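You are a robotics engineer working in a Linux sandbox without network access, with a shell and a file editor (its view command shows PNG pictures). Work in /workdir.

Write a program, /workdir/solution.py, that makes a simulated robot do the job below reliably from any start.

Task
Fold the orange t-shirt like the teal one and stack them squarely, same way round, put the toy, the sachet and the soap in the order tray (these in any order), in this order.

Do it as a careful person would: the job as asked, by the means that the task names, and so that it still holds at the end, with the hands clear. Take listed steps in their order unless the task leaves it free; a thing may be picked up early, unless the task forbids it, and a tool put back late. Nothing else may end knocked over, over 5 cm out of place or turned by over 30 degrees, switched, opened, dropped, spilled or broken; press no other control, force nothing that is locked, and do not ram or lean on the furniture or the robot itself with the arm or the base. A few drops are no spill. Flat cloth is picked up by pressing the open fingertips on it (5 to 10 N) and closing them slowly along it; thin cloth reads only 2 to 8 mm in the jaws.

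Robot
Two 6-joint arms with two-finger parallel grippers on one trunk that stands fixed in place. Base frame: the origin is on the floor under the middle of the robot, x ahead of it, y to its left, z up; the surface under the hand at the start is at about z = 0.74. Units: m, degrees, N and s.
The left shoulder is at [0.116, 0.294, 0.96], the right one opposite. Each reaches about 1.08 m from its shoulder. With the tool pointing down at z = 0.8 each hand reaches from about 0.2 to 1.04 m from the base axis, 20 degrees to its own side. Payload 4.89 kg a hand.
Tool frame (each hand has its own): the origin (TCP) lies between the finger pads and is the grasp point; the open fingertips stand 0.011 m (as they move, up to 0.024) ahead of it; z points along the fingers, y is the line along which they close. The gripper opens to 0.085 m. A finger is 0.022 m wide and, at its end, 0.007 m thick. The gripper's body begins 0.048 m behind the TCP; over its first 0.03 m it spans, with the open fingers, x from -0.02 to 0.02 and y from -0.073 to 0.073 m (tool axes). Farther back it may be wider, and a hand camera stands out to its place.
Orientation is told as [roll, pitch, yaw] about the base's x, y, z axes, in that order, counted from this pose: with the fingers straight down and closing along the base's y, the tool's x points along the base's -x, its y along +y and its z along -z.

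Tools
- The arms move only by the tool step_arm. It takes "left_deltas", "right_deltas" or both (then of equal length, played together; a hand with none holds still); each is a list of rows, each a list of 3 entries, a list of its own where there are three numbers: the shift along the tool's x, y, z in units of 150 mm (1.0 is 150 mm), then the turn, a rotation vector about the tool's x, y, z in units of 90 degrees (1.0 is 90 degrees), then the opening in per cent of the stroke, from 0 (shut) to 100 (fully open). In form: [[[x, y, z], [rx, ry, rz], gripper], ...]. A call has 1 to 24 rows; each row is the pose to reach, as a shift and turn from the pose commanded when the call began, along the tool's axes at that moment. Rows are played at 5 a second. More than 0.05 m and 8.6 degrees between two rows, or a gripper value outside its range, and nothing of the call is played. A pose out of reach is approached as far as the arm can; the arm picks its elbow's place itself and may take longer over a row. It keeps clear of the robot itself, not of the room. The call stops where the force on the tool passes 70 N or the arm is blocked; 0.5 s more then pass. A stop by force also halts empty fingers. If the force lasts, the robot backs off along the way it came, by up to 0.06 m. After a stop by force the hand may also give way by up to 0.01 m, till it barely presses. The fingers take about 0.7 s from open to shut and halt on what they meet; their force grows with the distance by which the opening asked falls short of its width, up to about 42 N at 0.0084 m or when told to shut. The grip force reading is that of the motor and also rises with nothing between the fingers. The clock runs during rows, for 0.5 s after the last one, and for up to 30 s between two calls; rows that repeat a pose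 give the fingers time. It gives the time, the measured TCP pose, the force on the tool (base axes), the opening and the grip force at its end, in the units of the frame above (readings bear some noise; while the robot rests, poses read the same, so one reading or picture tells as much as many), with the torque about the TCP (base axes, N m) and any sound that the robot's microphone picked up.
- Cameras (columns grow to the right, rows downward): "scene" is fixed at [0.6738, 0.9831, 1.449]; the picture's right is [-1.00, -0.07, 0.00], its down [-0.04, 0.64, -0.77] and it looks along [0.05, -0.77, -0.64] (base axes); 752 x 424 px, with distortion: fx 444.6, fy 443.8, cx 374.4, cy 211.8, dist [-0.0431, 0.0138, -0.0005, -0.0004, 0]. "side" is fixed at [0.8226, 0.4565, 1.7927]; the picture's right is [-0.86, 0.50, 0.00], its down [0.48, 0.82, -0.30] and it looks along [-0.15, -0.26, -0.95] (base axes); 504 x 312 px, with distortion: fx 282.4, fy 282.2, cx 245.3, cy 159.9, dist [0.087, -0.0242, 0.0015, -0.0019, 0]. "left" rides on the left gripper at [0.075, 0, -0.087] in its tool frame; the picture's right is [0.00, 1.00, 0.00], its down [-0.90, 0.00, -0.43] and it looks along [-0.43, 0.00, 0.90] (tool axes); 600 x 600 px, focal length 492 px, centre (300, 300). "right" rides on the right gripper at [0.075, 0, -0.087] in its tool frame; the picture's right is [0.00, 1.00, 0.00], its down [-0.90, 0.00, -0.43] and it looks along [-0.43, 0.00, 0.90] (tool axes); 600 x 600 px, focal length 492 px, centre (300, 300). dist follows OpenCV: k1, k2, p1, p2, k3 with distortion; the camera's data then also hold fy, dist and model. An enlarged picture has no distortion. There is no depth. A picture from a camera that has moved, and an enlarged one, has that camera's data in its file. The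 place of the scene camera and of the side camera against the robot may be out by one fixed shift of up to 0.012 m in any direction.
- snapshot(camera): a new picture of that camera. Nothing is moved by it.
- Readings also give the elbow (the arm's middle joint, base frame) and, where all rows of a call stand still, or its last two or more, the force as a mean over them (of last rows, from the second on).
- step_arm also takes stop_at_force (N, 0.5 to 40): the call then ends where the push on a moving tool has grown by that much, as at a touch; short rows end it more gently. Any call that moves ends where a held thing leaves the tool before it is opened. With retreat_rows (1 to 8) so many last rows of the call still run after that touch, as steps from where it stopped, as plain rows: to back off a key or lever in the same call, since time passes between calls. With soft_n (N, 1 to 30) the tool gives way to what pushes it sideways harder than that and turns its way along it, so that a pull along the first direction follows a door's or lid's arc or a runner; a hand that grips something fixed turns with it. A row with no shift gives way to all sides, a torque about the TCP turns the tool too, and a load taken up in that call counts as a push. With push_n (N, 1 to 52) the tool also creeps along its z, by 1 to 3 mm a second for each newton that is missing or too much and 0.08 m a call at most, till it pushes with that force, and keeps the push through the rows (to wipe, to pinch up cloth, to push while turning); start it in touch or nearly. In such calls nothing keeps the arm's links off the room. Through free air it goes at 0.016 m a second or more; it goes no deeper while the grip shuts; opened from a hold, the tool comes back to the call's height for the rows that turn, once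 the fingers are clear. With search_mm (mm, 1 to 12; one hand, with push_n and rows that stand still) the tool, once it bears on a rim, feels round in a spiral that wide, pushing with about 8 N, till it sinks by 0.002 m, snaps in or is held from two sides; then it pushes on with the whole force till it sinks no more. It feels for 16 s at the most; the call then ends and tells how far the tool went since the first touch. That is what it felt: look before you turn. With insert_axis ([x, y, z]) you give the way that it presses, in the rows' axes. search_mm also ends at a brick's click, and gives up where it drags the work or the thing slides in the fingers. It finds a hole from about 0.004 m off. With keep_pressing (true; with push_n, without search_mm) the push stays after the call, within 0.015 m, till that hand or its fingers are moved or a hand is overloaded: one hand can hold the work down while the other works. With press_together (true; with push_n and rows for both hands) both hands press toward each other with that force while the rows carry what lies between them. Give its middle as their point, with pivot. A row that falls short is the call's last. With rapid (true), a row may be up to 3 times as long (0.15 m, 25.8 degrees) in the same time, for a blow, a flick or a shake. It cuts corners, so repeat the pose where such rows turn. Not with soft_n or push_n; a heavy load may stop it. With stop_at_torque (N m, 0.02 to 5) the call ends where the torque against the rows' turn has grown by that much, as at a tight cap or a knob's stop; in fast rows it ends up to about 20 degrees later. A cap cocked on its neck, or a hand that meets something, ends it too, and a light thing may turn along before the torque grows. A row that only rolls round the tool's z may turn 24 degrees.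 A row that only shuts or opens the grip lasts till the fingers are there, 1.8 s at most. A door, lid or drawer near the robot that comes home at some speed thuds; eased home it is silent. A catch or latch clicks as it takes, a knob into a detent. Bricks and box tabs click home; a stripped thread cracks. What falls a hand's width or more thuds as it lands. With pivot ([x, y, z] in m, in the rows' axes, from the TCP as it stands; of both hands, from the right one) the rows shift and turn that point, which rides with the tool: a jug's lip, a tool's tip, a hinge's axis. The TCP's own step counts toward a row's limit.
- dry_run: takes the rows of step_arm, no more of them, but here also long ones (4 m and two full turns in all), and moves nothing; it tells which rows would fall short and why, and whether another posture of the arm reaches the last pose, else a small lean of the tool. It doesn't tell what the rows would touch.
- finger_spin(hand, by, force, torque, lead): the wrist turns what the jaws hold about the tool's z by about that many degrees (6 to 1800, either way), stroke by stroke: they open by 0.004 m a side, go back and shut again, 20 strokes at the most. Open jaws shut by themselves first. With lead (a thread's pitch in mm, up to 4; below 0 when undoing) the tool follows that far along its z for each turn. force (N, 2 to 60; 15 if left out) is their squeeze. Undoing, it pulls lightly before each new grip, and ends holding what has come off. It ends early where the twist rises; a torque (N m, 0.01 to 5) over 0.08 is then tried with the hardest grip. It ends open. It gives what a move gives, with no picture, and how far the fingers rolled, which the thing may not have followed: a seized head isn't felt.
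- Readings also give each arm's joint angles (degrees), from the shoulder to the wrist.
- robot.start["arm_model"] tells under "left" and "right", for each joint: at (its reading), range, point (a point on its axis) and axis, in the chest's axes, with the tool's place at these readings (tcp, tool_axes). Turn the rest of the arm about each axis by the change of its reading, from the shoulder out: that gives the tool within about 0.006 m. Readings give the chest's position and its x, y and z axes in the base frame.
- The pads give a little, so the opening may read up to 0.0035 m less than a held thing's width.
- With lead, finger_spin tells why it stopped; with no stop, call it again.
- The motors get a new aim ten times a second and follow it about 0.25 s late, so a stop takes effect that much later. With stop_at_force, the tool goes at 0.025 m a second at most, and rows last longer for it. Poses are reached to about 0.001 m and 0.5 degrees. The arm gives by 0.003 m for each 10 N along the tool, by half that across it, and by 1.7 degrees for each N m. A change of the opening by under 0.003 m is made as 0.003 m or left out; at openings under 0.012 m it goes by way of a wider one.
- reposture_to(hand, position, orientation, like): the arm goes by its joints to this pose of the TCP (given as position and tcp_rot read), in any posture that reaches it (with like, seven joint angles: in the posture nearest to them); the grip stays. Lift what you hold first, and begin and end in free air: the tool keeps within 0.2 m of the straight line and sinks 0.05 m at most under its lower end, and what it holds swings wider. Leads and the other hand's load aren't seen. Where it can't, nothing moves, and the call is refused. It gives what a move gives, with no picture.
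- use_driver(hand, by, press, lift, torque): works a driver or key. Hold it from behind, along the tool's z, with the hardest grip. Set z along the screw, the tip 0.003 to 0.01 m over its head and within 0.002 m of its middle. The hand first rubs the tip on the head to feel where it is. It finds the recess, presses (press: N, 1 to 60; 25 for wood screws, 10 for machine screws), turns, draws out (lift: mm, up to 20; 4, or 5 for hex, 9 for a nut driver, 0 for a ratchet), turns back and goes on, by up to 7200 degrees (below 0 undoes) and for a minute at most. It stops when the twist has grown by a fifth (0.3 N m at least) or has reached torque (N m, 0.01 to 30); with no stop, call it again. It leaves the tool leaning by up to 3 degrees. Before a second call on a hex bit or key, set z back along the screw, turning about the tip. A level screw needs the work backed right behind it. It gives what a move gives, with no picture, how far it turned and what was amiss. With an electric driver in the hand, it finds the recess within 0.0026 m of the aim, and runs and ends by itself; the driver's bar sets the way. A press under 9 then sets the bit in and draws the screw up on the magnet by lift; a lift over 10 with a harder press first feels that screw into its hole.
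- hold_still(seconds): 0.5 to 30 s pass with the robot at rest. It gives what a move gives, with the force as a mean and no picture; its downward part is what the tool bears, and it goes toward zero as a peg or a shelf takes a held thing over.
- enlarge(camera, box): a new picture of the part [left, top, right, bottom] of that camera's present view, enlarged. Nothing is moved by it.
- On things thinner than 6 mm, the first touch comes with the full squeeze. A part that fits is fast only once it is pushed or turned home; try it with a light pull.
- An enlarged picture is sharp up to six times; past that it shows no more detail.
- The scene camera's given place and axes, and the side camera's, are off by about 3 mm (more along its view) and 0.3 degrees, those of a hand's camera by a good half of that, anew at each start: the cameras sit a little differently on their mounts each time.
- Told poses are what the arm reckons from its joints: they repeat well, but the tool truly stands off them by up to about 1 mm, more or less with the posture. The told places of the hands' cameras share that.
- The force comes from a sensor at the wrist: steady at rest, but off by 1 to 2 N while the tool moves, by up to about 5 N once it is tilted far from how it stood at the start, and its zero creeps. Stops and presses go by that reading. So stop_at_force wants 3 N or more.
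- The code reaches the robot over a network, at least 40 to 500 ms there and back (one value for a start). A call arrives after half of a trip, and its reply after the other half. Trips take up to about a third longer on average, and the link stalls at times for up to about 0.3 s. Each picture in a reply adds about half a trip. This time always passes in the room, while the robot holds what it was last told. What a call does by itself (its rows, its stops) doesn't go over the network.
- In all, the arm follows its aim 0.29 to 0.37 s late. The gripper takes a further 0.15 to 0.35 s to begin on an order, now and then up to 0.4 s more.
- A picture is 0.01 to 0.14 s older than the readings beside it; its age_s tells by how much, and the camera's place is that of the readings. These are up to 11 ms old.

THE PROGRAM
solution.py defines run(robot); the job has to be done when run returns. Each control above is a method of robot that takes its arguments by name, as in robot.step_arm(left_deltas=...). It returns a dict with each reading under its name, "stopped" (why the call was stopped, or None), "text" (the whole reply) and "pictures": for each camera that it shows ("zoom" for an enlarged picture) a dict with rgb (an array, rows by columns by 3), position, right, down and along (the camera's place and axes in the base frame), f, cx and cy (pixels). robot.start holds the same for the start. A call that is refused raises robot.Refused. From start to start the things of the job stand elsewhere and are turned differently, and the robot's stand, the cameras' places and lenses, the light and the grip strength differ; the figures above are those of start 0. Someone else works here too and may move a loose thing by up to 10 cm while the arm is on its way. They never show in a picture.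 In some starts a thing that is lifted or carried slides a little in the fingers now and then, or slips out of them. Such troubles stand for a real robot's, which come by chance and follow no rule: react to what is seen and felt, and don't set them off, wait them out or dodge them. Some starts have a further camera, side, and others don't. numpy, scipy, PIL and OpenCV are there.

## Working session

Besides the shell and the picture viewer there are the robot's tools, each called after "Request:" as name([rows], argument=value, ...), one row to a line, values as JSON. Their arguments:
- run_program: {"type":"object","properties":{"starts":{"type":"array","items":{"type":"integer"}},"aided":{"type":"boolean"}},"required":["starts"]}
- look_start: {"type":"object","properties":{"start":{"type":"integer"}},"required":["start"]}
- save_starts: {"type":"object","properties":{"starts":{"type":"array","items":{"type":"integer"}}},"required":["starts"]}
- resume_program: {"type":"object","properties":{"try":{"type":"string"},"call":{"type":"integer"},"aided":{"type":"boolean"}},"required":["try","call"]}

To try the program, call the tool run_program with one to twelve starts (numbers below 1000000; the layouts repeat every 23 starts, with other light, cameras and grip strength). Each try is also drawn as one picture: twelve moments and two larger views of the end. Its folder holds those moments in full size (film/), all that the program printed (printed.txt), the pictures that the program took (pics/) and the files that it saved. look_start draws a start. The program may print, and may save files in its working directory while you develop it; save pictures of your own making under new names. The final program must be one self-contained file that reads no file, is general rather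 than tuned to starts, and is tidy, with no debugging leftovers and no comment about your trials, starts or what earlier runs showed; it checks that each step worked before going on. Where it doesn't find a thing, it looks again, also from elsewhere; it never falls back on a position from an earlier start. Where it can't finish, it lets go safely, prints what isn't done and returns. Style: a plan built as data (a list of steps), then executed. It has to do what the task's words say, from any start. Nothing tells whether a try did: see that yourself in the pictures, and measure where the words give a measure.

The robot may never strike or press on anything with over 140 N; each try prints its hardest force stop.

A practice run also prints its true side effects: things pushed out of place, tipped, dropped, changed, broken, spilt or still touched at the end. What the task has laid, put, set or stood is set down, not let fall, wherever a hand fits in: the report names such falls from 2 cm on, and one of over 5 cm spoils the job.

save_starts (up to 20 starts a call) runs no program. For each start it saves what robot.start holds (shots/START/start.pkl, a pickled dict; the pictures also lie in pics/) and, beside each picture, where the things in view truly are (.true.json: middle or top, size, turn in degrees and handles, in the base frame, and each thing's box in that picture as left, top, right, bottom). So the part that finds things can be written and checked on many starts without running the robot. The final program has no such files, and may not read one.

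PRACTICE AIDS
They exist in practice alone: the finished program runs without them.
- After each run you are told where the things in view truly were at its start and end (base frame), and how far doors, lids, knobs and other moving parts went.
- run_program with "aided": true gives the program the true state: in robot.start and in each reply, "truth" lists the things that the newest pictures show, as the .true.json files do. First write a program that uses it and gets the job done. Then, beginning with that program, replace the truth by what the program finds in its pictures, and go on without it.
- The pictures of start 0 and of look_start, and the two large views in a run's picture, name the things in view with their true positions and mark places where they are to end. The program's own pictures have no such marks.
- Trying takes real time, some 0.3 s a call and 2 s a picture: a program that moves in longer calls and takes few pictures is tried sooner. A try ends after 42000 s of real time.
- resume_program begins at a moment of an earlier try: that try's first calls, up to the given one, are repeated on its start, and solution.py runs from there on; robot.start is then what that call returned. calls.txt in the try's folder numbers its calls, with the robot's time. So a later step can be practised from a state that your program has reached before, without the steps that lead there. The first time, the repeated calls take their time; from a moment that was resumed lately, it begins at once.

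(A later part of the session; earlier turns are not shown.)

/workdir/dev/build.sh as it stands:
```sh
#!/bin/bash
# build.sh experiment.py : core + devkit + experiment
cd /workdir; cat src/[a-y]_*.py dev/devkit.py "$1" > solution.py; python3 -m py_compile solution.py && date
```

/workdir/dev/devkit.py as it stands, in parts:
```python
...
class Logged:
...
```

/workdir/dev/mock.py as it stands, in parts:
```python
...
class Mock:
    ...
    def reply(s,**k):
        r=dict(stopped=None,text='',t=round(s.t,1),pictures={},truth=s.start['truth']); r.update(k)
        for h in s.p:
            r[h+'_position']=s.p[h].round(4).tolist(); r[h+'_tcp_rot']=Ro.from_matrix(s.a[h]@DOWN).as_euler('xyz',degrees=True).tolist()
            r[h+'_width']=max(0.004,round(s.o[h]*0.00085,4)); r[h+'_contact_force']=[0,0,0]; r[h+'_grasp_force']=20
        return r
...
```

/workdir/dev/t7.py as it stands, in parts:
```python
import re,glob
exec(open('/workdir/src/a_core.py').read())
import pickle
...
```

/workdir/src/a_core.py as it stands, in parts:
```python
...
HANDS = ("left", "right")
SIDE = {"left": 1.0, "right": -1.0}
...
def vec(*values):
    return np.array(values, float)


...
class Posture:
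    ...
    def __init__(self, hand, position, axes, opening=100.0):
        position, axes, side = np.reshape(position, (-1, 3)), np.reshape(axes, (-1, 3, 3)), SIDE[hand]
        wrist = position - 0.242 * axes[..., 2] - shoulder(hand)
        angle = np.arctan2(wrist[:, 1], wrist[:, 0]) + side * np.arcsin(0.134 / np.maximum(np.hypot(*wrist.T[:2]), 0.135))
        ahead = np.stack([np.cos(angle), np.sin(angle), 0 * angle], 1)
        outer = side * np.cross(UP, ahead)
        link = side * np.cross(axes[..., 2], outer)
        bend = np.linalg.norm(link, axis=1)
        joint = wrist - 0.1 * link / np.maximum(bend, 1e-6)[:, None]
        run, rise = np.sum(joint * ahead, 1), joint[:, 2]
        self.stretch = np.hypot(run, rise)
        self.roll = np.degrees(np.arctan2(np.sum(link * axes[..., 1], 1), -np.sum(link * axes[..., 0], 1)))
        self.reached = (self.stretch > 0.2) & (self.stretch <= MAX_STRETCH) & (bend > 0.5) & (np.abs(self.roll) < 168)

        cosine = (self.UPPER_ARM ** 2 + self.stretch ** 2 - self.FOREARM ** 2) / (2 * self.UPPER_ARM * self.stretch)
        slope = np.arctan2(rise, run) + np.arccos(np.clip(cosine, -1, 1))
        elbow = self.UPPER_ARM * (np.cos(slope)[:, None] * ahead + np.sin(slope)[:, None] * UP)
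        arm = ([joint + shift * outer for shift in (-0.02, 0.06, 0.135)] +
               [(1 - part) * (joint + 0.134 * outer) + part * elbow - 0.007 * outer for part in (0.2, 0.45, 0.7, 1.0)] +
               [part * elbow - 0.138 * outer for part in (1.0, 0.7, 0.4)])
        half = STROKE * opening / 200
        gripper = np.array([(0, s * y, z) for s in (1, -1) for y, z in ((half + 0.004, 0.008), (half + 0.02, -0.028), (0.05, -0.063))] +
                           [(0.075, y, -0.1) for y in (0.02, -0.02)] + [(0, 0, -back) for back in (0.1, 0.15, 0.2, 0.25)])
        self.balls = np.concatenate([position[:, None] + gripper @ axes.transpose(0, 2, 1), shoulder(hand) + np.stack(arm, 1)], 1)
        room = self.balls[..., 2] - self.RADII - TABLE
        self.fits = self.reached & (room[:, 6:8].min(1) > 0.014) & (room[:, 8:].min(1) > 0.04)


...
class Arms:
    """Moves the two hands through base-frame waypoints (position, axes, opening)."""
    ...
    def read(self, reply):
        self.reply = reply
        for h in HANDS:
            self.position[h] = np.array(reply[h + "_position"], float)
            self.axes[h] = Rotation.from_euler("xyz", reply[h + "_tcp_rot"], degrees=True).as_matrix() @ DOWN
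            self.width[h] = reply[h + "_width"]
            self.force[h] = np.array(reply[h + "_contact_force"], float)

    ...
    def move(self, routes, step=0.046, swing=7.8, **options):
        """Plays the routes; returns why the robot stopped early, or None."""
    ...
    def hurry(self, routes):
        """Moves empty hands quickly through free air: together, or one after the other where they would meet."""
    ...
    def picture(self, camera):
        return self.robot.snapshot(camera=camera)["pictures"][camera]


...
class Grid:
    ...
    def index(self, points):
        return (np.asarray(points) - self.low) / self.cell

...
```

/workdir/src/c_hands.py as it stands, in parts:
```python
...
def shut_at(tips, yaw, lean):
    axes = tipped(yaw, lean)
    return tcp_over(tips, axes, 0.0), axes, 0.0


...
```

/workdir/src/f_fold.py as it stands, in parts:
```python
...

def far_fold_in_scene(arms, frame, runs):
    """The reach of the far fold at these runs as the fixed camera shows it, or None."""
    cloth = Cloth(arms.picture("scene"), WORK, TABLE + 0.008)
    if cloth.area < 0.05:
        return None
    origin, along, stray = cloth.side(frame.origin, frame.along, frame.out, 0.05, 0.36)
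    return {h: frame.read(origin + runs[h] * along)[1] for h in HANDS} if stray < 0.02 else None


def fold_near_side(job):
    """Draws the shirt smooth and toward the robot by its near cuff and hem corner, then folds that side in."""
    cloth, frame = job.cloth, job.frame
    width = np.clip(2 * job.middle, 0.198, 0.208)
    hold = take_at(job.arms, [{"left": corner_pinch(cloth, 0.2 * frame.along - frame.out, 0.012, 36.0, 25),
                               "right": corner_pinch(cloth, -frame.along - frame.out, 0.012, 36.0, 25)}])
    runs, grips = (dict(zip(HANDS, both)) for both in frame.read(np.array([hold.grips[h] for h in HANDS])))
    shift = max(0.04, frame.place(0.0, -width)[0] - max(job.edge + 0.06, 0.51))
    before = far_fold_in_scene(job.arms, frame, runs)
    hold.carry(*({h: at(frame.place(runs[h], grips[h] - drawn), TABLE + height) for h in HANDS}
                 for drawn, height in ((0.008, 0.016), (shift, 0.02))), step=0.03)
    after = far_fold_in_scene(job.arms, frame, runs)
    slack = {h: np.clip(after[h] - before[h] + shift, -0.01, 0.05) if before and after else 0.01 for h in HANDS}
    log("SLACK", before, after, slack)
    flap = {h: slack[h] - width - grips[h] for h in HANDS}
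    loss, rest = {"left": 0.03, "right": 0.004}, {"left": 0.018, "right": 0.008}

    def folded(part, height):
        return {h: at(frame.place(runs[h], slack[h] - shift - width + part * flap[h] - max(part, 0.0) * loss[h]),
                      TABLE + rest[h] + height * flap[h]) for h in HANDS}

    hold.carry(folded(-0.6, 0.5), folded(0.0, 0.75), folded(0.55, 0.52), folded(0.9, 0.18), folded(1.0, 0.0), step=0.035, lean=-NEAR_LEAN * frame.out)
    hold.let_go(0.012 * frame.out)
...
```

View /workdir/dev/t.png

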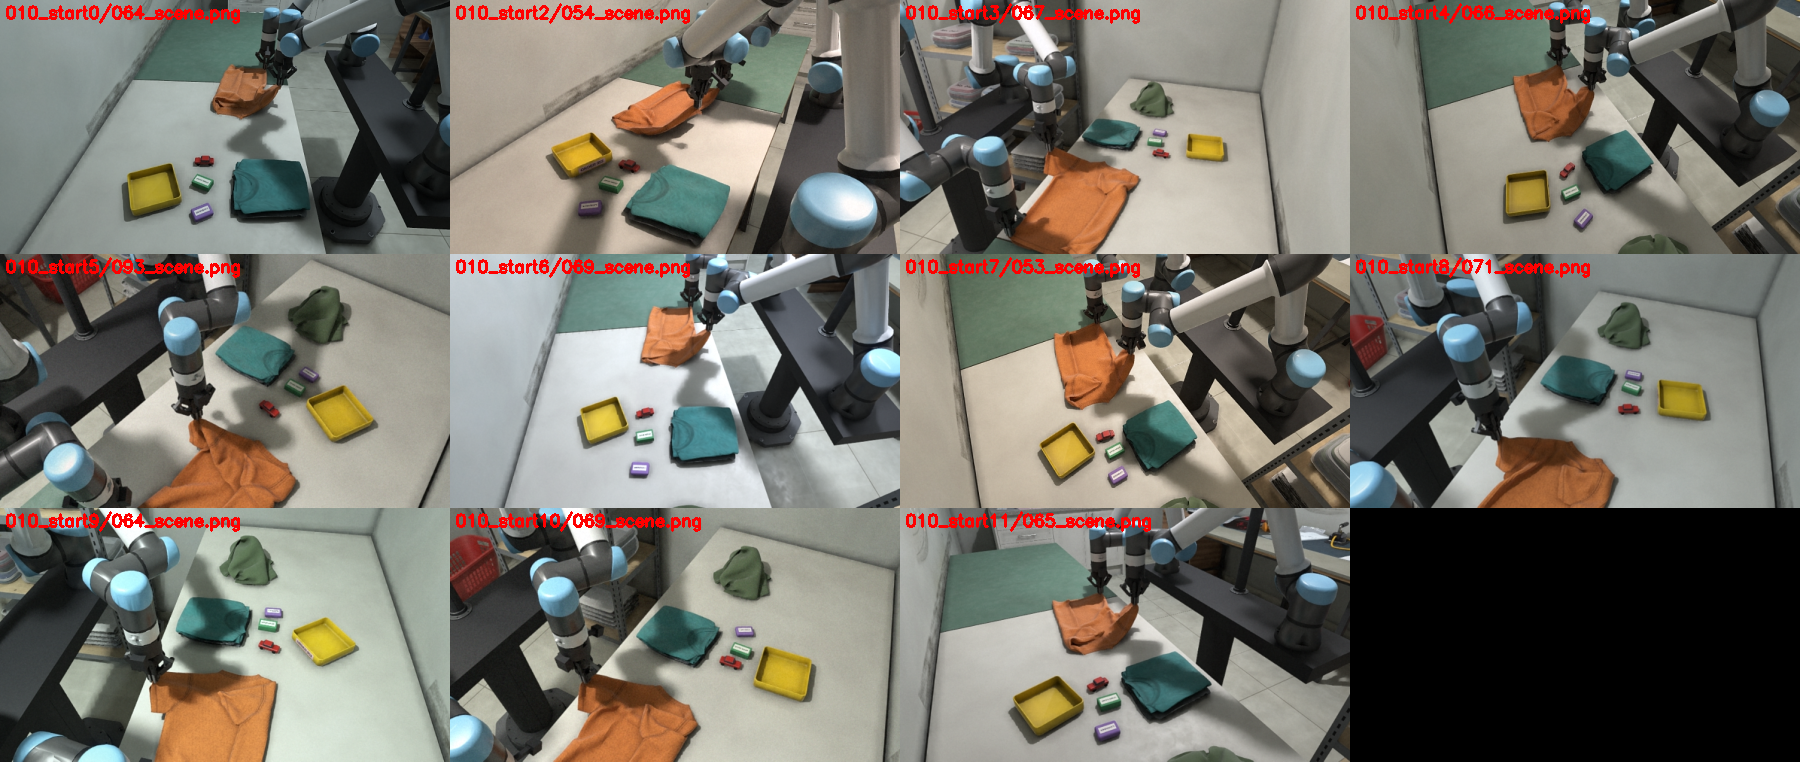

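```bash
cd /workdir; python3 - <<'E'
s=open('src/f_fold.py').read()
a=s.index('def far_fold_in_scene'); b=s.index('def fold_near_side')
s=s[:a]+s[b:]
s=s.replace("    before = far_fold_in_scene(job.arms, frame, runs)\n","")
a=s.index('    after = far_fold_in_scene'); b=s.index('    flap = {h: slack')
s=s[:a]+'    slack = {"left": 0.015, "right": 0.006}\n'+s[b:]
open('src/f_fold.py','w').write(s)
E
dev/build.sh dev/e7.py; python3 dev/m5.py 2 | sed -n '/fold_near/,$p' | cut -c1-190
```

```text
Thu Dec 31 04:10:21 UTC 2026
STEP fold_near_side
[34] 6r t=49.9 real=0 l [0.484,0.037,0.852] [0,-25,-20] F[0,0,0] w0.0306 g20 | r [0.537,-0.328,0.852] [0,-25,39] F[0,0,0] w0.0306 g20
pinch left [0.481 0.038] adjusted [-0.001  0.   ] yaw -19.619 lean [23.549 -8.394]
pinch right [ 0.535 -0.33 ] adjusted [-0.001 -0.001] yaw 39.16 lean [19.385 15.787]
[37] 4r t=52.1 real=0 l [0.483,0.037,0.767] [0,-25,-20] F[0,0,0] w0.004 g20 | r [0.536,-0.329,0.767] [0,-25,39] F[0,0,0] w0.004 g20
[38] 4r t=53.7 real=0 l [0.387,0.047,0.786] [0,-25,-20] F[0,0,0] w0.004 g20 | r [0.442,-0.322,0.786] [10,-24,37] F[0,0,0] w0.004 g20
[39] 16r t=57.7 real=0 l [0.712,0.012,0.784] [-12,30,-23] F[0,0,0] w0.004 g20 | r [0.596,-0.327,0.773] [22,24,44] F[0,0,0] w0.004 g20
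[40] 1r t=58.7 real=0 l [0.712,0.012,0.784] [-12,30,-23] F[0,0,0] w0.0357 g20 | r [0.596,-0.327,0.773] [22,24,44] F[0,0,0] w0.0357 g20
[41] 4r t=60.3 real=0 l [0.728,0.021,0.867] [-12,30,-23] F[0,0,0] w0.0357 g20 | r [0.629,-0.328,0.856] [22,24,44] F[0,0,0] w0.0357 g20
[42] 6r t=62.3 real=0 l [0.51,0.3,1.08] [0,0,0] F[0,0,0] w0.085 g20 | r [0.53,-0.16,1.33] [0,0,0] F[0,0,0] w0.085 g20
LOOK area 0.093 print 0.0
STRIP want 0.203 widths [0.205 0.204] stray 0.001 0.001 length 0.462 neck [ 0.462 -0.103] shift 0.097 moved [ 0.001 -0.081] turn 0.031
STEP fold_in_half
[44] 8r t=65.0 real=0 l [0.551,-0.326,0.851] [6,-5,-6] F[0,0,0] w0.0292 g20 | r [0.706,-0.343,0.852] [6,10,-5] F[0,0,0] w0.0292 g20
pinch left [ 0.552 -0.333] adjusted [-0.    -0.001] yaw -5.959 lean [5.596 5.448]
pinch right [ 0.701 -0.348] adjusted [-0.    -0.001] yaw -5.959 lean [-9.323  7.006]
[47] 10r t=68.4 real=0 l [0.552,-0.316,0.767] [6,-5,-6] F[0,0,0] w0.004 g20 | r [0.707,-0.332,0.768] [6,10,-5] F[0,0,0] w0.004 g20
[49] 17r t=72.9 real=0 l [0.595,0.1,0.783] [2,-4,-6] F[0,0,0] w0.004 g20 | r [0.749,0.082,0.784] [6,8,-6] F[0,0,0] w0.004 g20
[51] 1r t=74.2 real=0 l [0.595,0.1,0.783] [2,-4,-6] F[0,0,0] w0.0357 g20 | r [0.749,0.082,0.784] [6,8,-6] F[0,0,0] w0.0357 g20
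[52] 4r t=75.8 real=0 l [0.593,0.11,0.872] [2,-4,-6] F[0,0,0] w0.0357 g20 | r [0.756,0.09,0.872] [6,8,-6] F[0,0,0] w0.0357 g20
[53] 6r t=77.8 real=0 l [0.51,0.3,1.08] [0,0,0] F[0,0,0] w0.085 g20 | r [0.53,-0.16,1.33] [0,0,0] F[0,0,0] w0.085 g20
LOOK area 0.047 print 0.0
PACKET run -0.002 0.23 collar 0.231 reach -0.103 0.1 size 0.231 0.203 area 0.047
STEP stack
[55] 2r t=79.3 real=0 l [0.409,0.301,1.129] [0,26,-19] F[0,0,0] w0.085 g20
PILE [0.381 0.31 ] -0.01
[57] 6r t=81.6 real=0 l [0.748,0.106,0.86] [-35,9,-9] F[0,0,0] w0.0574 g20
[58] 7r t=83.8 real=0 r [0.597,0.121,0.86] [-35,-5,-4] F[0,0,0] w0.0574 g20  ['GAP row 5 0.007']
pinch left [0.746 0.115] adjusted [0.    0.004] yaw -5.777 lean [-13.472 -33.816]
pinch right [0.6   0.131] adjusted [0.    0.004] yaw -5.777 lean [  1.452 -35.326]
[61] 10r t=87.2 real=0 l [0.748,0.092,0.767] [-35,9,-9] F[0,0,0] w0.004 g20 | r [0.595,0.108,0.767] [-35,-5,-4] F[0,0,0] w0.004 g20
[63] 10r t=90.3 real=0 l [0.734,-0.037,1.024] [-7,7,-6] F[0,0,0] w0.004 g20 | r [0.581,-0.022,1.024] [-6,-8,-5] F[0,0,0] w0.004 g20
[65] 23r t=96.0 real=0 l [0.22,0.386,1.034] [3,4,90] F[0,0,0] w0.004 g20 | r [0.218,0.233,1.034] [-5,-9,90] F[0,0,0] w0.004 g20
[67] 13r t=99.7 real=0 l [0.464,0.386,0.817] [3,4,90] F[0,0,0] w0.004 g20 | r [0.461,0.233,0.818] [-5,-9,90] F[0,0,0] w0.004 g20
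[70] 1r t=101.3 real=0 l [0.464,0.386,0.817] [3,4,90] F[0,0,0] w0.0574 g20 | r [0.461,0.233,0.818] [-5,-9,90] F[0,0,0] w0.0574 g20
[71] 4r t=102.9 real=0 l [0.476,0.389,0.906] [3,4,90] F[0,0,0] w0.0574 g20 | r [0.468,0.227,0.906] [-5,-9,90] F[0,0,0] w0.0574 g20
[72] 7r t=105.1 real=0 l [0.476,0.389,1.026] [3,4,90] F[0,0,0] w0.0574 g20 | r [0.53,-0.3,1.1] [0,0,0] F[0,0,0] w0.085 g20
[73] 5r t=106.9 real=0 l [0.409,0.3,1.129] [0,26,-19] F[0,0,0] w0.085 g20
STACKED run -0.116 0.116 reach -0.103 0.103 size 0.232 0.206 area 0.048
```

```bash
cd /workdir; cat > dev/e8.py <<'E'
NEAR_LEAN=0
def run(robot):
    R = Logged(robot); A = Arms(R)
    for y in (0.39, 0.52):
      for lean in (0, -25):
        def P(h, x): return shut_at(vec(x, y - (h == 'right') * 0.155, 1.01), 90, vec(lean, 4 * -SIDE[h]))
        print('go', y, lean, A.hurry({h: [P(h, 0.45)] for h in HANDS}))
        for x in (0.36, 0.30, 0.26, 0.22):
            why = A.move({h: [P(h, x)] for h in HANDS})
            print(y, lean, x, why, [np.round(A.position[h] - P(h, x)[0], 3).tolist() for h in HANDS], [l[:200] for l in A.reply['text'].split('\n') if 'reach' in l], A.reply['left_joint angles'])
            if x == 0.22 and y < 0.4: A.picture('scene')
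E
dev/build.sh dev/e8.py
```

```text
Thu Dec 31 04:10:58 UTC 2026
```

Request:
run_program(starts=[2], aided=true)

```text
start 2: the program ran to its end; ended at 29 s after 22 calls; force stops 0; side effects: none; picture: runs/011_start2/film.png
truly, at the start (base frame, m): orange t-shirt middle [0.468, -0.082, 0.765], its own corners (two of the hem, then the upper outer ends) [[0.386, -0.056, 0.742], [0.456, -0.113, 0.754], [0.478, 0.02, 0.741], [0.43, -0.147, 0.741]], the middle of its top edge [0.558, -0.02, 0.743], 19% lying open; toy middle [0.589, 0.243, 0.753], turned 0.0 degrees; order tray top [0.755, 0.271, 0.744], turned -114.0 degrees; sachet middle [0.585, 0.435, 0.749], turned 36.0 degrees; soap middle [0.588, 0.339, 0.751], turned 7.0 degrees; folded teal t-shirt middle [0.38, 0.31, 0.771], turned -90.0 degrees; order tray middle [0.755, 0.271, 0.757], turned -114.0 degrees; folded grey t-shirt middle [0.386, 0.316, 0.75], turned -93.0 degrees; green shorts middle [0.469, 0.72, 0.774], its own corners (two of the hem, then the upper outer ends) [[0.421, 0.731, 0.741], [0.427, 0.612, 0.741], [0.536, 0.6, 0.744], [0.561, 0.749, 0.743]], the middle of its top edge [0.49, 0.644, 0.741], 18% lying open
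truly, at the end (base frame, m): orange t-shirt middle [0.468, -0.082, 0.765], its own corners (two of the hem, then the upper outer ends) [[0.386, -0.056, 0.742], [0.456, -0.113, 0.754], [0.478, 0.02, 0.741], [0.43, -0.147, 0.741]], the middle of its top edge [0.558, -0.02, 0.743], 19% lying open; toy middle [0.589, 0.243, 0.753], turned 0.0 degrees; order tray top [0.755, 0.271, 0.744], turned -114.0 degrees; sachet middle [0.585, 0.435, 0.749], turned 36.0 degrees; soap middle [0.588, 0.339, 0.751], turned 7.0 degrees; folded teal t-shirt middle [0.38, 0.31, 0.771], turned -90.0 degrees; folded grey t-shirt middle [0.386, 0.316, 0.75], turned -93.0 degrees; green shorts middle [0.469, 0.72, 0.774], its own corners (two of the hem, then the upper outer ends) [[0.421, 0.731, 0.741], [0.427, 0.612, 0.741], [0.536, 0.6, 0.744], [0.561, 0.749, 0.743]], the middle of its top edge [0.49, 0.644, 0.741], 18% lying open
[[0.0, -0.0, 0.001], [-0.0, 0.0, 0.0]] [] [-31.2, -43.2, 0.0, 131.5, 86.0, 86.6, 58.7]
0.39 0 0.26 None [[0.002, -0.0, -0.0], [0.0, 0.0, -0.0]] [] [-38.2, -52.2, 0.0, 133.4, 78.9, 86.8, 51.6]
0.39 0 0.22 the arm fell short [[0.043, -0.0, -0.0], [0.001, -0.0, 0.0]] ["left hand out of reach, approached as far as the arm can: row 1 (row 1: the arm would meet the robot's body; short by 0.042 m and 0.0 degrees)"] [-38.1, -52.0, 0.0, 133.4, 78.9, 86.9, 51.8]
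go 0.39 -25 None
0.39 -25 0.36 None [[0.0, -0.0, 0.001], [-0.001, 0.0, -0.0]] [] [-17.2, -11.4, 0.0, 113.3, 76.9, 93.5, 73.6]
0.39 -25 0.3 None [[0.0, 0.0, -0.0], [0.001, 0.0, 0.001]] [] [-20.4, -20.8, 0.0, 120.0, 74.4, 94.8, 70.7]
0.39 -25 0.26 None [[0.0, -0.001, -0.0], [-0.0, 0.0, 0.0]] [] [-22.9, -27.7, 0.0, 123.8, 71.4, 95.9, 68.4]
0.39 -25 0.22 None [[-0.001, 0.0, -0.0], [-0.0, 0.0, 0.0]] [] [-27.0, -35.4, 0.0, 127.3, 67.7, 97.6, 64.6]
go 0.52 0 None
0.52 0 0.36 None [[0.001, -0.001, -0.0], [-0.001, 0.001, -0.001]] [] [-45.9, -27.1, 0.0, 125.5, 95.4, 87.2, 44.3]
0.52 0 0.3 None [[-0.001, 0.0, 0.0], [0.001, -0.0, 0.0]] [] [-56.6, -37.7, 0.0, 129.7, 88.6, 87.7, 33.1]
0.52 0 0.26 None [[0.004, -0.0, 0.0], [0.0, 0.001, -0.0]] ['left hand out of reach, approached as far as the arm can: row 1 (row 1: the arm would meet the other arm; short by 0.004 m and 0.0 degrees)'] [-65.1, -44.5, 0.0, 131.6, 83.5, 88.1, 25.0]
0.52 0 0.22 stopped in row 1 (left hand): the arm was blocked (arm near the other arm); the commanded pose is now the measured one [[0.044, -0.0, 0.0], [0.04, 0.001, -0.0]] ['left hand out of reach, approached as far as the arm can: row 1 (row 1: the arm would meet the other arm; short by 0.034 m and 0.0 degrees)', 'right hand out of reach, approached as far as the arm can: row 1 (row 1: the arm would meet the other arm; short by 0.031 m and 0.0 degrees)'] [-65.0, -44.4, 0.0, 131.6, 83.5, 88.3, 25.2]
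go 0.52 -25 None
0.52 -25 0.36 None [[0.002, -0.002, -0.001], [-0.005, -0.014, 0.0]] [] [-33.8, -8.7, 0.0, 111.9, 79.9, 100.3, 58.3]
0.52 -25 0.3 None [[-0.001, 0.0, 0.0], [0.001, 0.0, -0.001]] [] [-39.8, -18.1, 0.0, 118.8, 78.5, 102.6, 52.7]
0.52 -25 0.26 None [[0.0, -0.001, -0.001], [-0.001, -0.001, -0.0]] [] [-44.4, -24.6, 0.0, 123.1, 77.7, 104.0, 48.6]
0.52 -25 0.22 None [[0.001, 0.001, 0.0], [0.01, 0.0, 0.001]] ['right hand out of reach, approached as far as the arm can: row 1 (row 1: the arm would meet the other arm; short by 0.01 m and 0.0 degrees)'] [-50.2, -30.8, 0.0, 126.4, 75.9, 106.3, 42.5]
```

```bash
cd /workdir; python3 - <<'E'
s=open('src/a_core.py').read()
old="        self.fits = self.reached & (room[:, 6:8].min(1) > 0.014) & (room[:, 8:].min(1) > 0.04)\n"
assert old in s
s=s.replace(old,"        self.fits = self.reached & (np.hypot(*wrist.T[:2]) > 0.25) & (room[:, 6:8].min(1) > 0.014) & (room[:, 8:].min(1) > 0.04)\n")
open('src/a_core.py','w').write(s)
E
dev/build.sh dev/e7.py; python3 dev/m5.py 2 5 1 6 | sed 's/.*fold_near_side/near/' | cut -c1-300
```

```text
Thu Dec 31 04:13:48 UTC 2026
done
near; -19.619 [23.549 -8.394]; 39.16 [19.385 15.787]; fold_in_half; -5.959 [5.596 5.448]; -5.959 [-9.323  7.006]; stack; 
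   [58] 7r t=83 ['GAP row 5 0.007']
-5.777 [-13.472 -33.816]; -5.777 [  1.452 -35.326]; 
== 2 107
done
near; -23.387 [22.946 -9.924]; 43.21 [18.221 17.117]; fold_in_half; -5.912 [5.591 5.453]; -5.912 [-9.329  6.998]; stack; 
   [57] 7r t=81 ['GAP row 4 0.014']
-6.121 [ -8.703 -34.267]; -6.121 [  6.211 -35.867]; 
== 5 105
done
near; -24.282 [ 22.788 -10.281]; 42.094 [18.551 16.759]; fold_in_half; -15.992 [43.878  7.914]; -5.992 [ 2.088 19.891]; stack; -15.942 [17.128  5.349]; -5.942 [40.82   5.806]; 
== 1 104
done
near; -20.774 [23.375 -8.867]; 41.752 [18.651 16.648]; fold_in_half; -6.005 [10.573  4.921]; -6.005 [-4.345  6.49 ]; stack; -6.044 [1.053 9.944]; -6.044 [15.969  8.365]; 
== 6 104
```

Request:
run_program(starts=[0,1,2,3,4,5,6,7,8,9,10,11], aided=true)

```text
start 0: the program ran to its end; ended at 84 s after 38 calls; force stops 0; side effects: child tee is still touched; picture: runs/012_start0/film.png
truly, at the start (base frame, m): orange t-shirt middle [0.605, 0.025, 0.765], its own corners (two of the hem, then the upper outer ends) [[0.521, 0.04, 0.742], [0.597, -0.007, 0.754], [0.602, 0.127, 0.741], [0.576, -0.044, 0.741]], the middle of its top edge [0.686, 0.099, 0.743], 19% lying open; toy middle [0.784, 0.342, 0.753], turned 2.0 degrees; order tray top [0.928, 0.478, 0.744], turned -66.0 degrees; sachet middle [0.765, 0.548, 0.749], turned 30.0 degrees; soap middle [0.777, 0.44, 0.751], turned -22.0 degrees; folded teal t-shirt middle [0.56, 0.447, 0.771], turned -87.0 degrees; folded grey t-shirt middle [0.565, 0.454, 0.75], turned -90.0 degrees
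truly, at the end (base frame, m): orange t-shirt middle [0.583, -0.118, 0.747], its own corners (two of the hem, then the upper outer ends) [[0.638, -0.363, 0.747], [0.449, -0.361, 0.761], [0.349, -0.01, 0.76], [0.547, 0.017, 0.751]], the middle of its top edge [0.614, 0.094, 0.742], 70% lying open; toy middle [0.784, 0.342, 0.753], turned 2.0 degrees; order tray top [0.928, 0.478, 0.744], turned -66.0 degrees; sachet middle [0.765, 0.548, 0.749], turned 30.0 degrees; soap middle [0.777, 0.44, 0.751], turned -22.0 degrees
the shirt slipped out of a hand

start 1: the program ran to its end; ended at 112 s after 56 calls; force stops 0; side effects: child tee is still touched; picture: runs/012_start1/film.png
truly, at the start (base frame, m): orange t-shirt middle [0.77, -0.067, 0.765], its own corners (two of the hem, then the upper outer ends) [[0.684, -0.07, 0.742], [0.769, -0.1, 0.754], [0.744, 0.032, 0.741], [0.757, -0.14, 0.741]], the middle of its top edge [0.833, 0.023, 0.743], 19% lying open; toy middle [0.916, 0.184, 0.753], turned 28.0 degrees; order tray top [1.086, 0.224, 0.744], turned -107.0 degrees; sachet middle [0.966, 0.386, 0.749], turned -8.0 degrees; soap middle [0.921, 0.301, 0.751], turned 6.0 degrees; folded teal t-shirt middle [0.719, 0.271, 0.771], turned -87.0 degrees; folded grey t-shirt middle [0.724, 0.278, 0.75], turned -90.0 degrees
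truly, at the end (base frame, m): orange t-shirt middle [0.815, -0.144, 0.747], its own corners (two of the hem, then the upper outer ends) [[0.87, -0.379, 0.758], [0.689, -0.383, 0.741], [0.583, -0.041, 0.741], [0.8, -0.001, 0.749]], the middle of its top edge [0.843, 0.057, 0.743], 69% lying open; toy middle [0.916, 0.184, 0.753], turned 28.0 degrees; order tray top [1.086, 0.224, 0.744], turned -107.0 degrees; sachet middle [0.966, 0.386, 0.749], turned -8.0 degrees; soap middle [0.921, 0.301, 0.751], turned 6.0 degrees; folded teal t-shirt middle [0.719, 0.271, 0.771], turned -87.0 degrees; folded grey t-shirt middle [0.724, 0.278, 0.75], turned -90.0 degrees
the fingers did not catch the cloth

start 2: the program ran to its end; ended at 263 s after 154 calls; force stops 0; side effects: toy was let fall 4 cm into its place; picture: runs/012_start2/film.png
truly, at the start (base frame, m): orange t-shirt middle [0.468, -0.082, 0.765], its own corners (two of the hem, then the upper outer ends) [[0.386, -0.056, 0.742], [0.456, -0.113, 0.754], [0.478, 0.02, 0.741], [0.43, -0.147, 0.741]], the middle of its top edge [0.558, -0.02, 0.743], 19% lying open; toy middle [0.589, 0.243, 0.753], turned 0.0 degrees; order tray top [0.755, 0.271, 0.744], turned -114.0 degrees; sachet middle [0.585, 0.435, 0.749], turned 36.0 degrees; soap middle [0.588, 0.339, 0.751], turned 7.0 degrees; folded teal t-shirt middle [0.38, 0.31, 0.771], turned -90.0 degrees; order tray middle [0.755, 0.271, 0.757], turned -114.0 degrees; folded grey t-shirt middle [0.386, 0.316, 0.75], turned -93.0 degrees; green shorts middle [0.469, 0.72, 0.774], its own corners (two of the hem, then the upper outer ends) [[0.421, 0.731, 0.741], [0.427, 0.612, 0.741], [0.536, 0.6, 0.744], [0.561, 0.749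, 0.743]], the middle of its top edge [0.49, 0.644, 0.741], 18% lying open
truly, at the end (base frame, m): orange t-shirt middle [0.375, 0.245, 0.786], its own corners (two of the hem, then the upper outer ends) [[0.438, 0.314, 0.806], [0.468, 0.279, 0.791], [0.407, 0.189, 0.788], [0.398, 0.189, 0.745]], the middle of its top edge [0.47, 0.134, 0.742], 26% lying open; toy middle [0.596, 0.279, 0.753], turned -20.0 degrees; order tray top [0.755, 0.272, 0.744], turned -115.0 degrees; sachet middle [0.738, 0.32, 0.753], turned -25.0 degrees; soap middle [0.785, 0.256, 0.755], turned -25.0 degrees; order tray middle [0.755, 0.272, 0.757], turned -115.0 degrees; folded teal t-shirt middle [0.38, 0.31, 0.771], turned -90.0 degrees; folded grey t-shirt middle [0.386, 0.316, 0.75], turned -93.0 degrees
the toy did not come up
the toy did not come up
the toy did not come up
['soap', 'sachet']
done

start 3: the program ran to its end; ended at 260 s after 147 calls; force stops 0; side effects: none; picture: runs/012_start3/film.png
truly, at the start (base frame, m): orange t-shirt middle [0.808, -0.077, 0.765], its own corners (two of the hem, then the upper outer ends) [[0.724, -0.09, 0.742], [0.811, -0.109, 0.754], [0.771, 0.019, 0.741], [0.804, -0.151, 0.741]], the middle of its top edge [0.86, 0.02, 0.743], 19% lying open; toy middle [0.907, 0.207, 0.753], turned -1.0 degrees; order tray top [1.079, 0.301, 0.744], turned -84.0 degrees; sachet middle [0.867, 0.378, 0.749], turned -4.0 degrees; soap middle [0.864, 0.286, 0.751], turned 5.0 degrees; folded teal t-shirt middle [0.662, 0.285, 0.771], turned -88.0 degrees; folded grey t-shirt middle [0.667, 0.291, 0.75], turned -90.0 degrees
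truly, at the end (base frame, m): orange t-shirt middle [0.627, 0.267, 0.797], its own corners (two of the hem, then the upper outer ends) [[0.746, 0.306, 0.796], [0.75, 0.262, 0.798], [0.61, 0.321, 0.807], [0.667, 0.241, 0.804]], the middle of its top edge [0.669, 0.223, 0.816], 25% lying open; toy middle [1.054, 0.253, 0.757], turned 7.0 degrees; order tray top [1.078, 0.298, 0.744], turned -83.0 degrees; sachet middle [1.037, 0.327, 0.753], turned 6.0 degrees; soap middle [1.108, 0.297, 0.755], turned 7.0 degrees; order tray middle [1.078, 0.298, 0.757], turned -83.0 degrees; folded teal t-shirt middle [0.662, 0.285, 0.771], turned -88.0 degrees; folded grey t-shirt middle [0.667, 0.291, 0.75], turned -90.0 degrees; green shorts middle [0.769, 0.67, 0.774], its own corners (two of the hem, then the upper outer ends) [[0.721, 0.681, 0.741], [0.727, 0.562, 0.741], [0.836, 0.55, 0.744], [0.861, 0.699, 0.743]], the middle of its top edge [0.79, 0.594, 0.741], 18% lying open
['soap', 'sachet', 'toy']
done

start 4: the program ran to its end; ended at 291 s after 146 calls; force stops 0; side effects: none; picture: runs/012_start4/film.png
truly, at the start (base frame, m): orange t-shirt middle [0.64, -0.134, 0.765], its own corners (two of the hem, then the upper outer ends) [[0.556, -0.118, 0.742], [0.632, -0.166, 0.754], [0.637, -0.032, 0.741], [0.611, -0.203, 0.741]], the middle of its top edge [0.722, -0.061, 0.743], 19% lying open; toy middle [0.722, 0.21, 0.753], turned 26.0 degrees; order tray top [0.89, 0.237, 0.744], turned -107.0 degrees; sachet middle [0.751, 0.405, 0.749], turned 23.0 degrees; soap middle [0.749, 0.301, 0.751], turned 0.0 degrees; folded teal t-shirt middle [0.526, 0.256, 0.771], turned -85.0 degrees; folded grey t-shirt middle [0.531, 0.263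, 0.75], turned -88.0 degrees; green shorts middle [0.619, 0.67, 0.774], its own corners (two of the hem, then the upper outer ends) [[0.571, 0.681, 0.741], [0.577, 0.562, 0.741], [0.686, 0.55, 0.744], [0.711, 0.699, 0.743]], the middle of its top edge [0.64, 0.594, 0.741], 18% lying open
truly, at the end (base frame, m): orange t-shirt middle [0.53, 0.269, 0.796], its own corners (two of the hem, then the upper outer ends) [[0.658, 0.288, 0.768], [0.662, 0.223, 0.811], [0.49, 0.297, 0.798], [0.539, 0.208, 0.805]], the middle of its top edge [0.592, 0.25, 0.802], 25% lying open; toy middle [0.851, 0.208, 0.757], turned -17.0 degrees; order tray top [0.89, 0.238, 0.744], turned -107.0 degrees; sachet middle [0.866, 0.282, 0.753], turned -16.0 degrees; soap middle [0.922, 0.227, 0.755], turned -16.0 degrees; order tray middle [0.89, 0.238, 0.757], turned -107.0 degrees; folded teal t-shirt middle [0.527, 0.256, 0.771], turned -85.0 degrees; folded grey t-shirt middle [0.532, 0.263, 0.75], turned -88.0 degrees
['soap', 'sachet', 'toy']
done

start 5: the program ran to its end; ended at 158 s after 70 calls; force stops 0; side effects: none; picture: runs/012_start5/film.png
truly, at the start (base frame, m): orange t-shirt middle [0.556, -0.116, 0.765], its own corners (two of the hem, then the upper outer ends) [[0.476, -0.085, 0.742], [0.542, -0.146, 0.754], [0.572, -0.016, 0.741], [0.515, -0.179, 0.741]], the middle of its top edge [0.65, -0.059, 0.743], 19% lying open; toy middle [0.607, 0.177, 0.753], turned -7.0 degrees; order tray top [0.786, 0.297, 0.744], turned -116.0 degrees; sachet middle [0.633, 0.379, 0.749], turned -4.0 degrees; soap middle [0.627, 0.299, 0.751], turned 2.0 degrees; folded teal t-shirt middle [0.436, 0.333, 0.771], turned -85.0 degrees;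 folded grey t-shirt middle [0.441, 0.34, 0.75], turned -87.0 degrees; order tray middle [0.786, 0.297, 0.757], turned -116.0 degrees; green shorts middle [0.519, 0.67, 0.774], its own corners (two of the hem, then the upper outer ends) [[0.471, 0.681, 0.741], [0.476, 0.562, 0.741], [0.586, 0.55, 0.744], [0.611, 0.699, 0.743]], the middle of its top edge [0.54, 0.594, 0.741], 18% lying open
truly, at the end (base frame, m): orange t-shirt middle [0.697, -0.113, 0.748], its own corners (two of the hem, then the upper outer ends) [[0.564, -0.346, 0.742], [0.75, -0.358, 0.747], [0.668, 0.021, 0.757], [0.474, 0.006, 0.742]], the middle of its top edge [0.739, -0.013, 0.742], 64% lying open; toy middle [0.607, 0.177, 0.753], turned -7.0 degrees; order tray top [0.786, 0.297, 0.744], turned -116.0 degrees; sachet middle [0.633, 0.379, 0.749], turned -4.0 degrees; soap middle [0.627, 0.299, 0.751], turned 2.0 degrees; folded teal t-shirt middle [0.436, 0.333, 0.771], turned -85.0 degrees; folded grey t-shirt middle [0.441, 0.34, 0.75], turned -87.0 degrees; order tray middle [0.786, 0.297, 0.757], turned -116.0 degrees
the shirt does not come to lie flat

start 6: the program ran to its end; ended at 271 s after 150 calls; force stops 0; side effects: none; picture: runs/012_start6/film.png
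truly, at the start (base frame, m): orange t-shirt middle [0.739, 0.023, 0.765], its own corners (two of the hem, then the upper outer ends) [[0.661, -0.013, 0.742], [0.751, -0.008, 0.754], [0.678, 0.105, 0.741], [0.755, -0.05, 0.741]], the middle of its top edge [0.763, 0.13, 0.743], 19% lying open; toy middle [0.839, 0.334, 0.753], turned 9.0 degrees; order tray top [0.994, 0.351, 0.744], turned -72.0 degrees; sachet middle [0.867, 0.554, 0.749], turned -9.0 degrees; soap middle [0.844, 0.436, 0.751], turned 4.0 degrees; folded teal t-shirt middle [0.631, 0.452, 0.771], turned -95.0 degrees; folded grey t-shirt middle [0.637, 0.458, 0.75], turned -97.0 degrees
truly, at the end (base frame, m): orange t-shirt middle [0.633, 0.449, 0.795], its own corners (two of the hem, then the upper outer ends) [[0.724, 0.491, 0.783], [0.724, 0.397, 0.783], [0.675, 0.498, 0.792], [0.694, 0.385, 0.81]], the middle of its top edge [0.756, 0.429, 0.774], 26% lying open; toy middle [0.98, 0.304, 0.757], turned 17.0 degrees; order tray top [0.994, 0.351, 0.744], turned -72.0 degrees; sachet middle [0.95, 0.374, 0.753], turned 17.0 degrees; soap middle [1.027, 0.36, 0.755], turned 17.0 degrees; order tray middle [0.994, 0.351, 0.757], turned -72.0 degrees; folded teal t-shirt middle [0.631, 0.452, 0.771], turned -95.0 degrees; folded grey t-shirt middle [0.637, 0.458, 0.75], turned -97.0 degrees
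the soap did not come up
['soap', 'sachet', 'toy']
done

start 7: the program ran to its end; ended at 157 s after 65 calls; force stops 0; side effects: none; picture: runs/012_start7/film.png
truly, at the start (base frame, m): orange t-shirt middle [0.576, -0.153, 0.765], its own corners (two of the hem, then the upper outer ends) [[0.492, -0.169, 0.742], [0.581, -0.185, 0.754], [0.537, -0.059, 0.741], [0.575, -0.227, 0.741]], the middle of its top edge [0.626, -0.055, 0.743], 19% lying open; toy middle [0.721, 0.229, 0.753], turned -8.0 degrees; order tray top [0.866, 0.219, 0.744], turned -79.0 degrees; sachet middle [0.742, 0.383, 0.749], turned 3.0 degrees; soap middle [0.714, 0.3, 0.751], turned 2.0 degrees; folded teal t-shirt middle [0.536, 0.318, 0.771], turned -86.0 degrees; folded grey t-shirt middle [0.541, 0.324, 0.75], turned -88.0 degrees; green shorts middle [0.619, 0.67, 0.774], its own corners (two of the hem, then the upper outer ends) [[0.571, 0.681, 0.741], [0.576, 0.562, 0.741], [0.686, 0.55, 0.744], [0.711, 0.699, 0.743]], the middle of its top edge [0.64, 0.594, 0.741], 18% lying open
truly, at the end (base frame, m): orange t-shirt middle [0.711, -0.109, 0.746], its own corners (two of the hem, then the upper outer ends) [[0.584, -0.331, 0.742], [0.763, -0.351, 0.745], [0.67, 0.012, 0.746], [0.498, 0.001, 0.742]], the middle of its top edge [0.766, 0.098, 0.742], 69% lying open; toy middle [0.721, 0.229, 0.753], turned -8.0 degrees; order tray top [0.866, 0.219, 0.744], turned -79.0 degrees; sachet middle [0.742, 0.383, 0.749], turned 3.0 degrees; soap middle [0.714, 0.3, 0.751], turned 2.0 degrees; folded teal t-shirt middle [0.536, 0.318, 0.771], turned -86.0 degrees; folded grey t-shirt middle [0.541, 0.324, 0.75], turned -88.0 degrees
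the shirt does not come to lie flat

start 8: the program ran to its end; ended at 275 s after 143 calls; force stops 0; side effects: none; picture: runs/012_start8/film.png
truly, at the start (base frame, m): orange t-shirt middle [0.643, -0.033, 0.765], its own corners (two of the hem, then the upper outer ends) [[0.557, -0.035, 0.742], [0.641, -0.066, 0.754], [0.62, 0.066, 0.741], [0.628, -0.107, 0.741]], the middle of its top edge [0.708, 0.054, 0.743], 19% lying open; toy middle [0.752, 0.283, 0.753], turned 23.0 degrees; order tray top [0.907, 0.387, 0.744], turned -79.0 degrees; sachet middle [0.726, 0.463, 0.749], turned 3.0 degrees; soap middle [0.737, 0.387, 0.751], turned -8.0 degrees; folded teal t-shirt middle [0.544, 0.359, 0.771], turned -89.0 degrees; folded grey t-shirt middle [0.55, 0.365, 0.75], turned -92.0 degrees
truly, at the end (base frame, m): orange t-shirt middle [0.54, 0.357, 0.795], its own corners (two of the hem, then the upper outer ends) [[0.644, 0.382, 0.784], [0.654, 0.301, 0.786], [0.586, 0.401, 0.791], [0.577, 0.301, 0.799]], the middle of its top edge [0.656, 0.368, 0.783], 25% lying open; toy middle [0.887, 0.347, 0.757], turned 11.0 degrees; order tray top [0.906, 0.389, 0.744], turned -79.0 degrees; sachet middle [0.866, 0.418, 0.753], turned 11.0 degrees; soap middle [0.941, 0.395, 0.755], turned 11.0 degrees; order tray middle [0.906, 0.389, 0.757], turned -79.0 degrees; folded teal t-shirt middle [0.544, 0.359, 0.771], turned -89.0 degrees; folded grey t-shirt middle [0.55, 0.365, 0.75], turned -92.0 degrees
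['soap', 'sachet', 'toy']
done

start 9: the program ran to its end; ended at 131 s after 70 calls; force stops 2, the hardest at 70 N; side effects: child pile tipped; child pile was pushed out of place; child pile is still touched; child tee is still touched; picture: runs/012_start9/film.png
truly, at the start (base frame, m): orange t-shirt middle [0.707, -0.064, 0.765], its own corners (two of the hem, then the upper outer ends) [[0.621, -0.066, 0.742], [0.705, -0.097, 0.754], [0.683, 0.036, 0.741], [0.692, -0.137, 0.741]], the middle of its top edge [0.772, 0.025, 0.743], 19% lying open; toy middle [0.78, 0.206, 0.753], turned -17.0 degrees; order tray top [0.954, 0.251, 0.744], turned -54.0 degrees; sachet middle [0.786, 0.376, 0.749], turned 3.0 degrees; soap middle [0.77, 0.304, 0.751], turned -5.0 degrees; folded teal t-shirt middle [0.582, 0.292, 0.771], turned -91.0 degrees; folded grey t-shirt middle [0.588, 0.298, 0.75], turned -94.0 degrees; green shorts middle [0.669, 0.67, 0.774], its own corners (two of the hem, then the upper outer ends) [[0.621, 0.681, 0.741], [0.627, 0.562, 0.741], [0.736, 0.55, 0.744], [0.761, 0.699, 0.743]], the middle of its top edge [0.69, 0.594, 0.741], 18% lying open; order tray middle [0.954, 0.251, 0.757], turned -54.0 degrees
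truly, at the end (base frame, m): orange t-shirt middle [0.622, -0.023, 0.754], its own corners (two of the hem, then the upper outer ends) [[0.639, 0.077, 0.75], [0.585, 0.083, 0.747], [0.673, 0.01, 0.76], [0.55, 0.01, 0.749]], the middle of its top edge [0.615, 0.093, 0.742], 23% lying open; toy middle [0.78, 0.206, 0.753], turned -17.0 degrees; order tray top [0.954, 0.251, 0.744], turned -54.0 degrees; sachet middle [0.786, 0.376, 0.749], turned 3.0 degrees; soap middle [0.77, 0.304, 0.751], turned -5.0 degrees; folded teal t-shirt middle [0.585, 0.256, 0.818], turned -93.0 degrees; folded grey t-shirt middle [0.588, 0.3, 0.741], turned -94.0 degrees; order tray middle [0.954, 0.251, 0.757], turned -54.0 degrees
the fingers did not catch the cloth

start 10: the program ran to its end; ended at 147 s after 66 calls; force stops 0; side effects: none; picture: runs/012_start10/film.png
truly, at the start (base frame, m): orange t-shirt middle [0.738, -0.023, 0.765], its own corners (two of the hem, then the upper outer ends) [[0.654, -0.003, 0.742], [0.728, -0.054, 0.754], [0.74, 0.079, 0.741], [0.706, -0.09, 0.741]], the middle of its top edge [0.823, 0.047, 0.743], 19% lying open; toy middle [0.827, 0.261, 0.753], turned 3.0 degrees; order tray top [0.985, 0.29, 0.744], turned -86.0 degrees; sachet middle [0.822, 0.413, 0.749], turned 29.0 degrees; soap middle [0.841, 0.322, 0.751], turned 0.0 degrees; folded teal t-shirt middle [0.628, 0.289, 0.771], turned -91.0 degrees; folded grey t-shirt middle [0.633, 0.295, 0.75], turned -94.0 degrees
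truly, at the end (base frame, m): orange t-shirt middle [0.747, -0.124, 0.748], its own corners (two of the hem, then the upper outer ends) [[0.796, -0.353, 0.751], [0.644, -0.351, 0.742], [0.525, -0.032, 0.747], [0.707, 0.019, 0.756]], the middle of its top edge [0.757, 0.024, 0.742], 61% lying open; toy middle [0.827, 0.261, 0.753], turned 3.0 degrees; order tray top [0.985, 0.29, 0.744], turned -86.0 degrees; sachet middle [0.822, 0.413, 0.749], turned 29.0 degrees; soap middle [0.841, 0.322, 0.751], turned 0.0 degrees; folded teal t-shirt middle [0.628, 0.289, 0.771], turned -91.0 degrees; folded grey t-shirt middle [0.633, 0.295, 0.75], turned -94.0 degrees
the shirt does not come to lie flat

start 11: the program ran to its end; ended at 125 s after 56 calls; force stops 0; side effects: none; picture: runs/012_start11/film.png
truly, at the start (base frame, m): orange t-shirt middle [0.671, 0.003, 0.765], its own corners (two of the hem, then the upper outer ends) [[0.589, 0.029, 0.742], [0.659, -0.028, 0.754], [0.681, 0.105, 0.741], [0.633, -0.062, 0.741]], the middle of its top edge [0.761, 0.065, 0.743], 19% lying open; toy middle [0.77, 0.266, 0.753], turned 9.0 degrees; order tray top [0.929, 0.287, 0.744], turned -75.0 degrees; sachet middle [0.814, 0.442, 0.749], turned -3.0 degrees; soap middle [0.77, 0.352, 0.751], turned -3.0 degrees; folded teal t-shirt middle [0.58, 0.357, 0.771], turned -87.0 degrees; folded grey t-shirt middle [0.585, 0.364, 0.75], turned -90.0 degrees; green shorts middle [0.669, 0.72, 0.774], its own corners (two of the hem, then the upper outer ends) [[0.621, 0.731, 0.741], [0.627, 0.612, 0.741], [0.736, 0.6, 0.744], [0.761, 0.749, 0.743]], the middle of its top edge [0.69, 0.644, 0.741], 18% lying open
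truly, at the end (base frame, m): orange t-shirt middle [0.739, -0.087, 0.746], its own corners (two of the hem, then the upper outer ends) [[0.46, 0.029, 0.752], [0.548, -0.302, 0.742], [0.944, -0.27, 0.748], [0.714, 0.057, 0.749]], the middle of its top edge [0.906, 0.006, 0.758], 79% lying open; toy middle [0.77, 0.266, 0.753], turned 9.0 degrees; order tray top [0.929, 0.287, 0.744], turned -75.0 degrees; sachet middle [0.814, 0.442, 0.749], turned -3.0 degrees; soap middle [0.77, 0.352, 0.751], turned -3.0 degrees; folded teal t-shirt middle [0.58, 0.357, 0.771], turned -87.0 degrees; folded grey t-shirt middle [0.585, 0.364, 0.75], turned -90.0 degrees
the shirt does not come to lie flat
```

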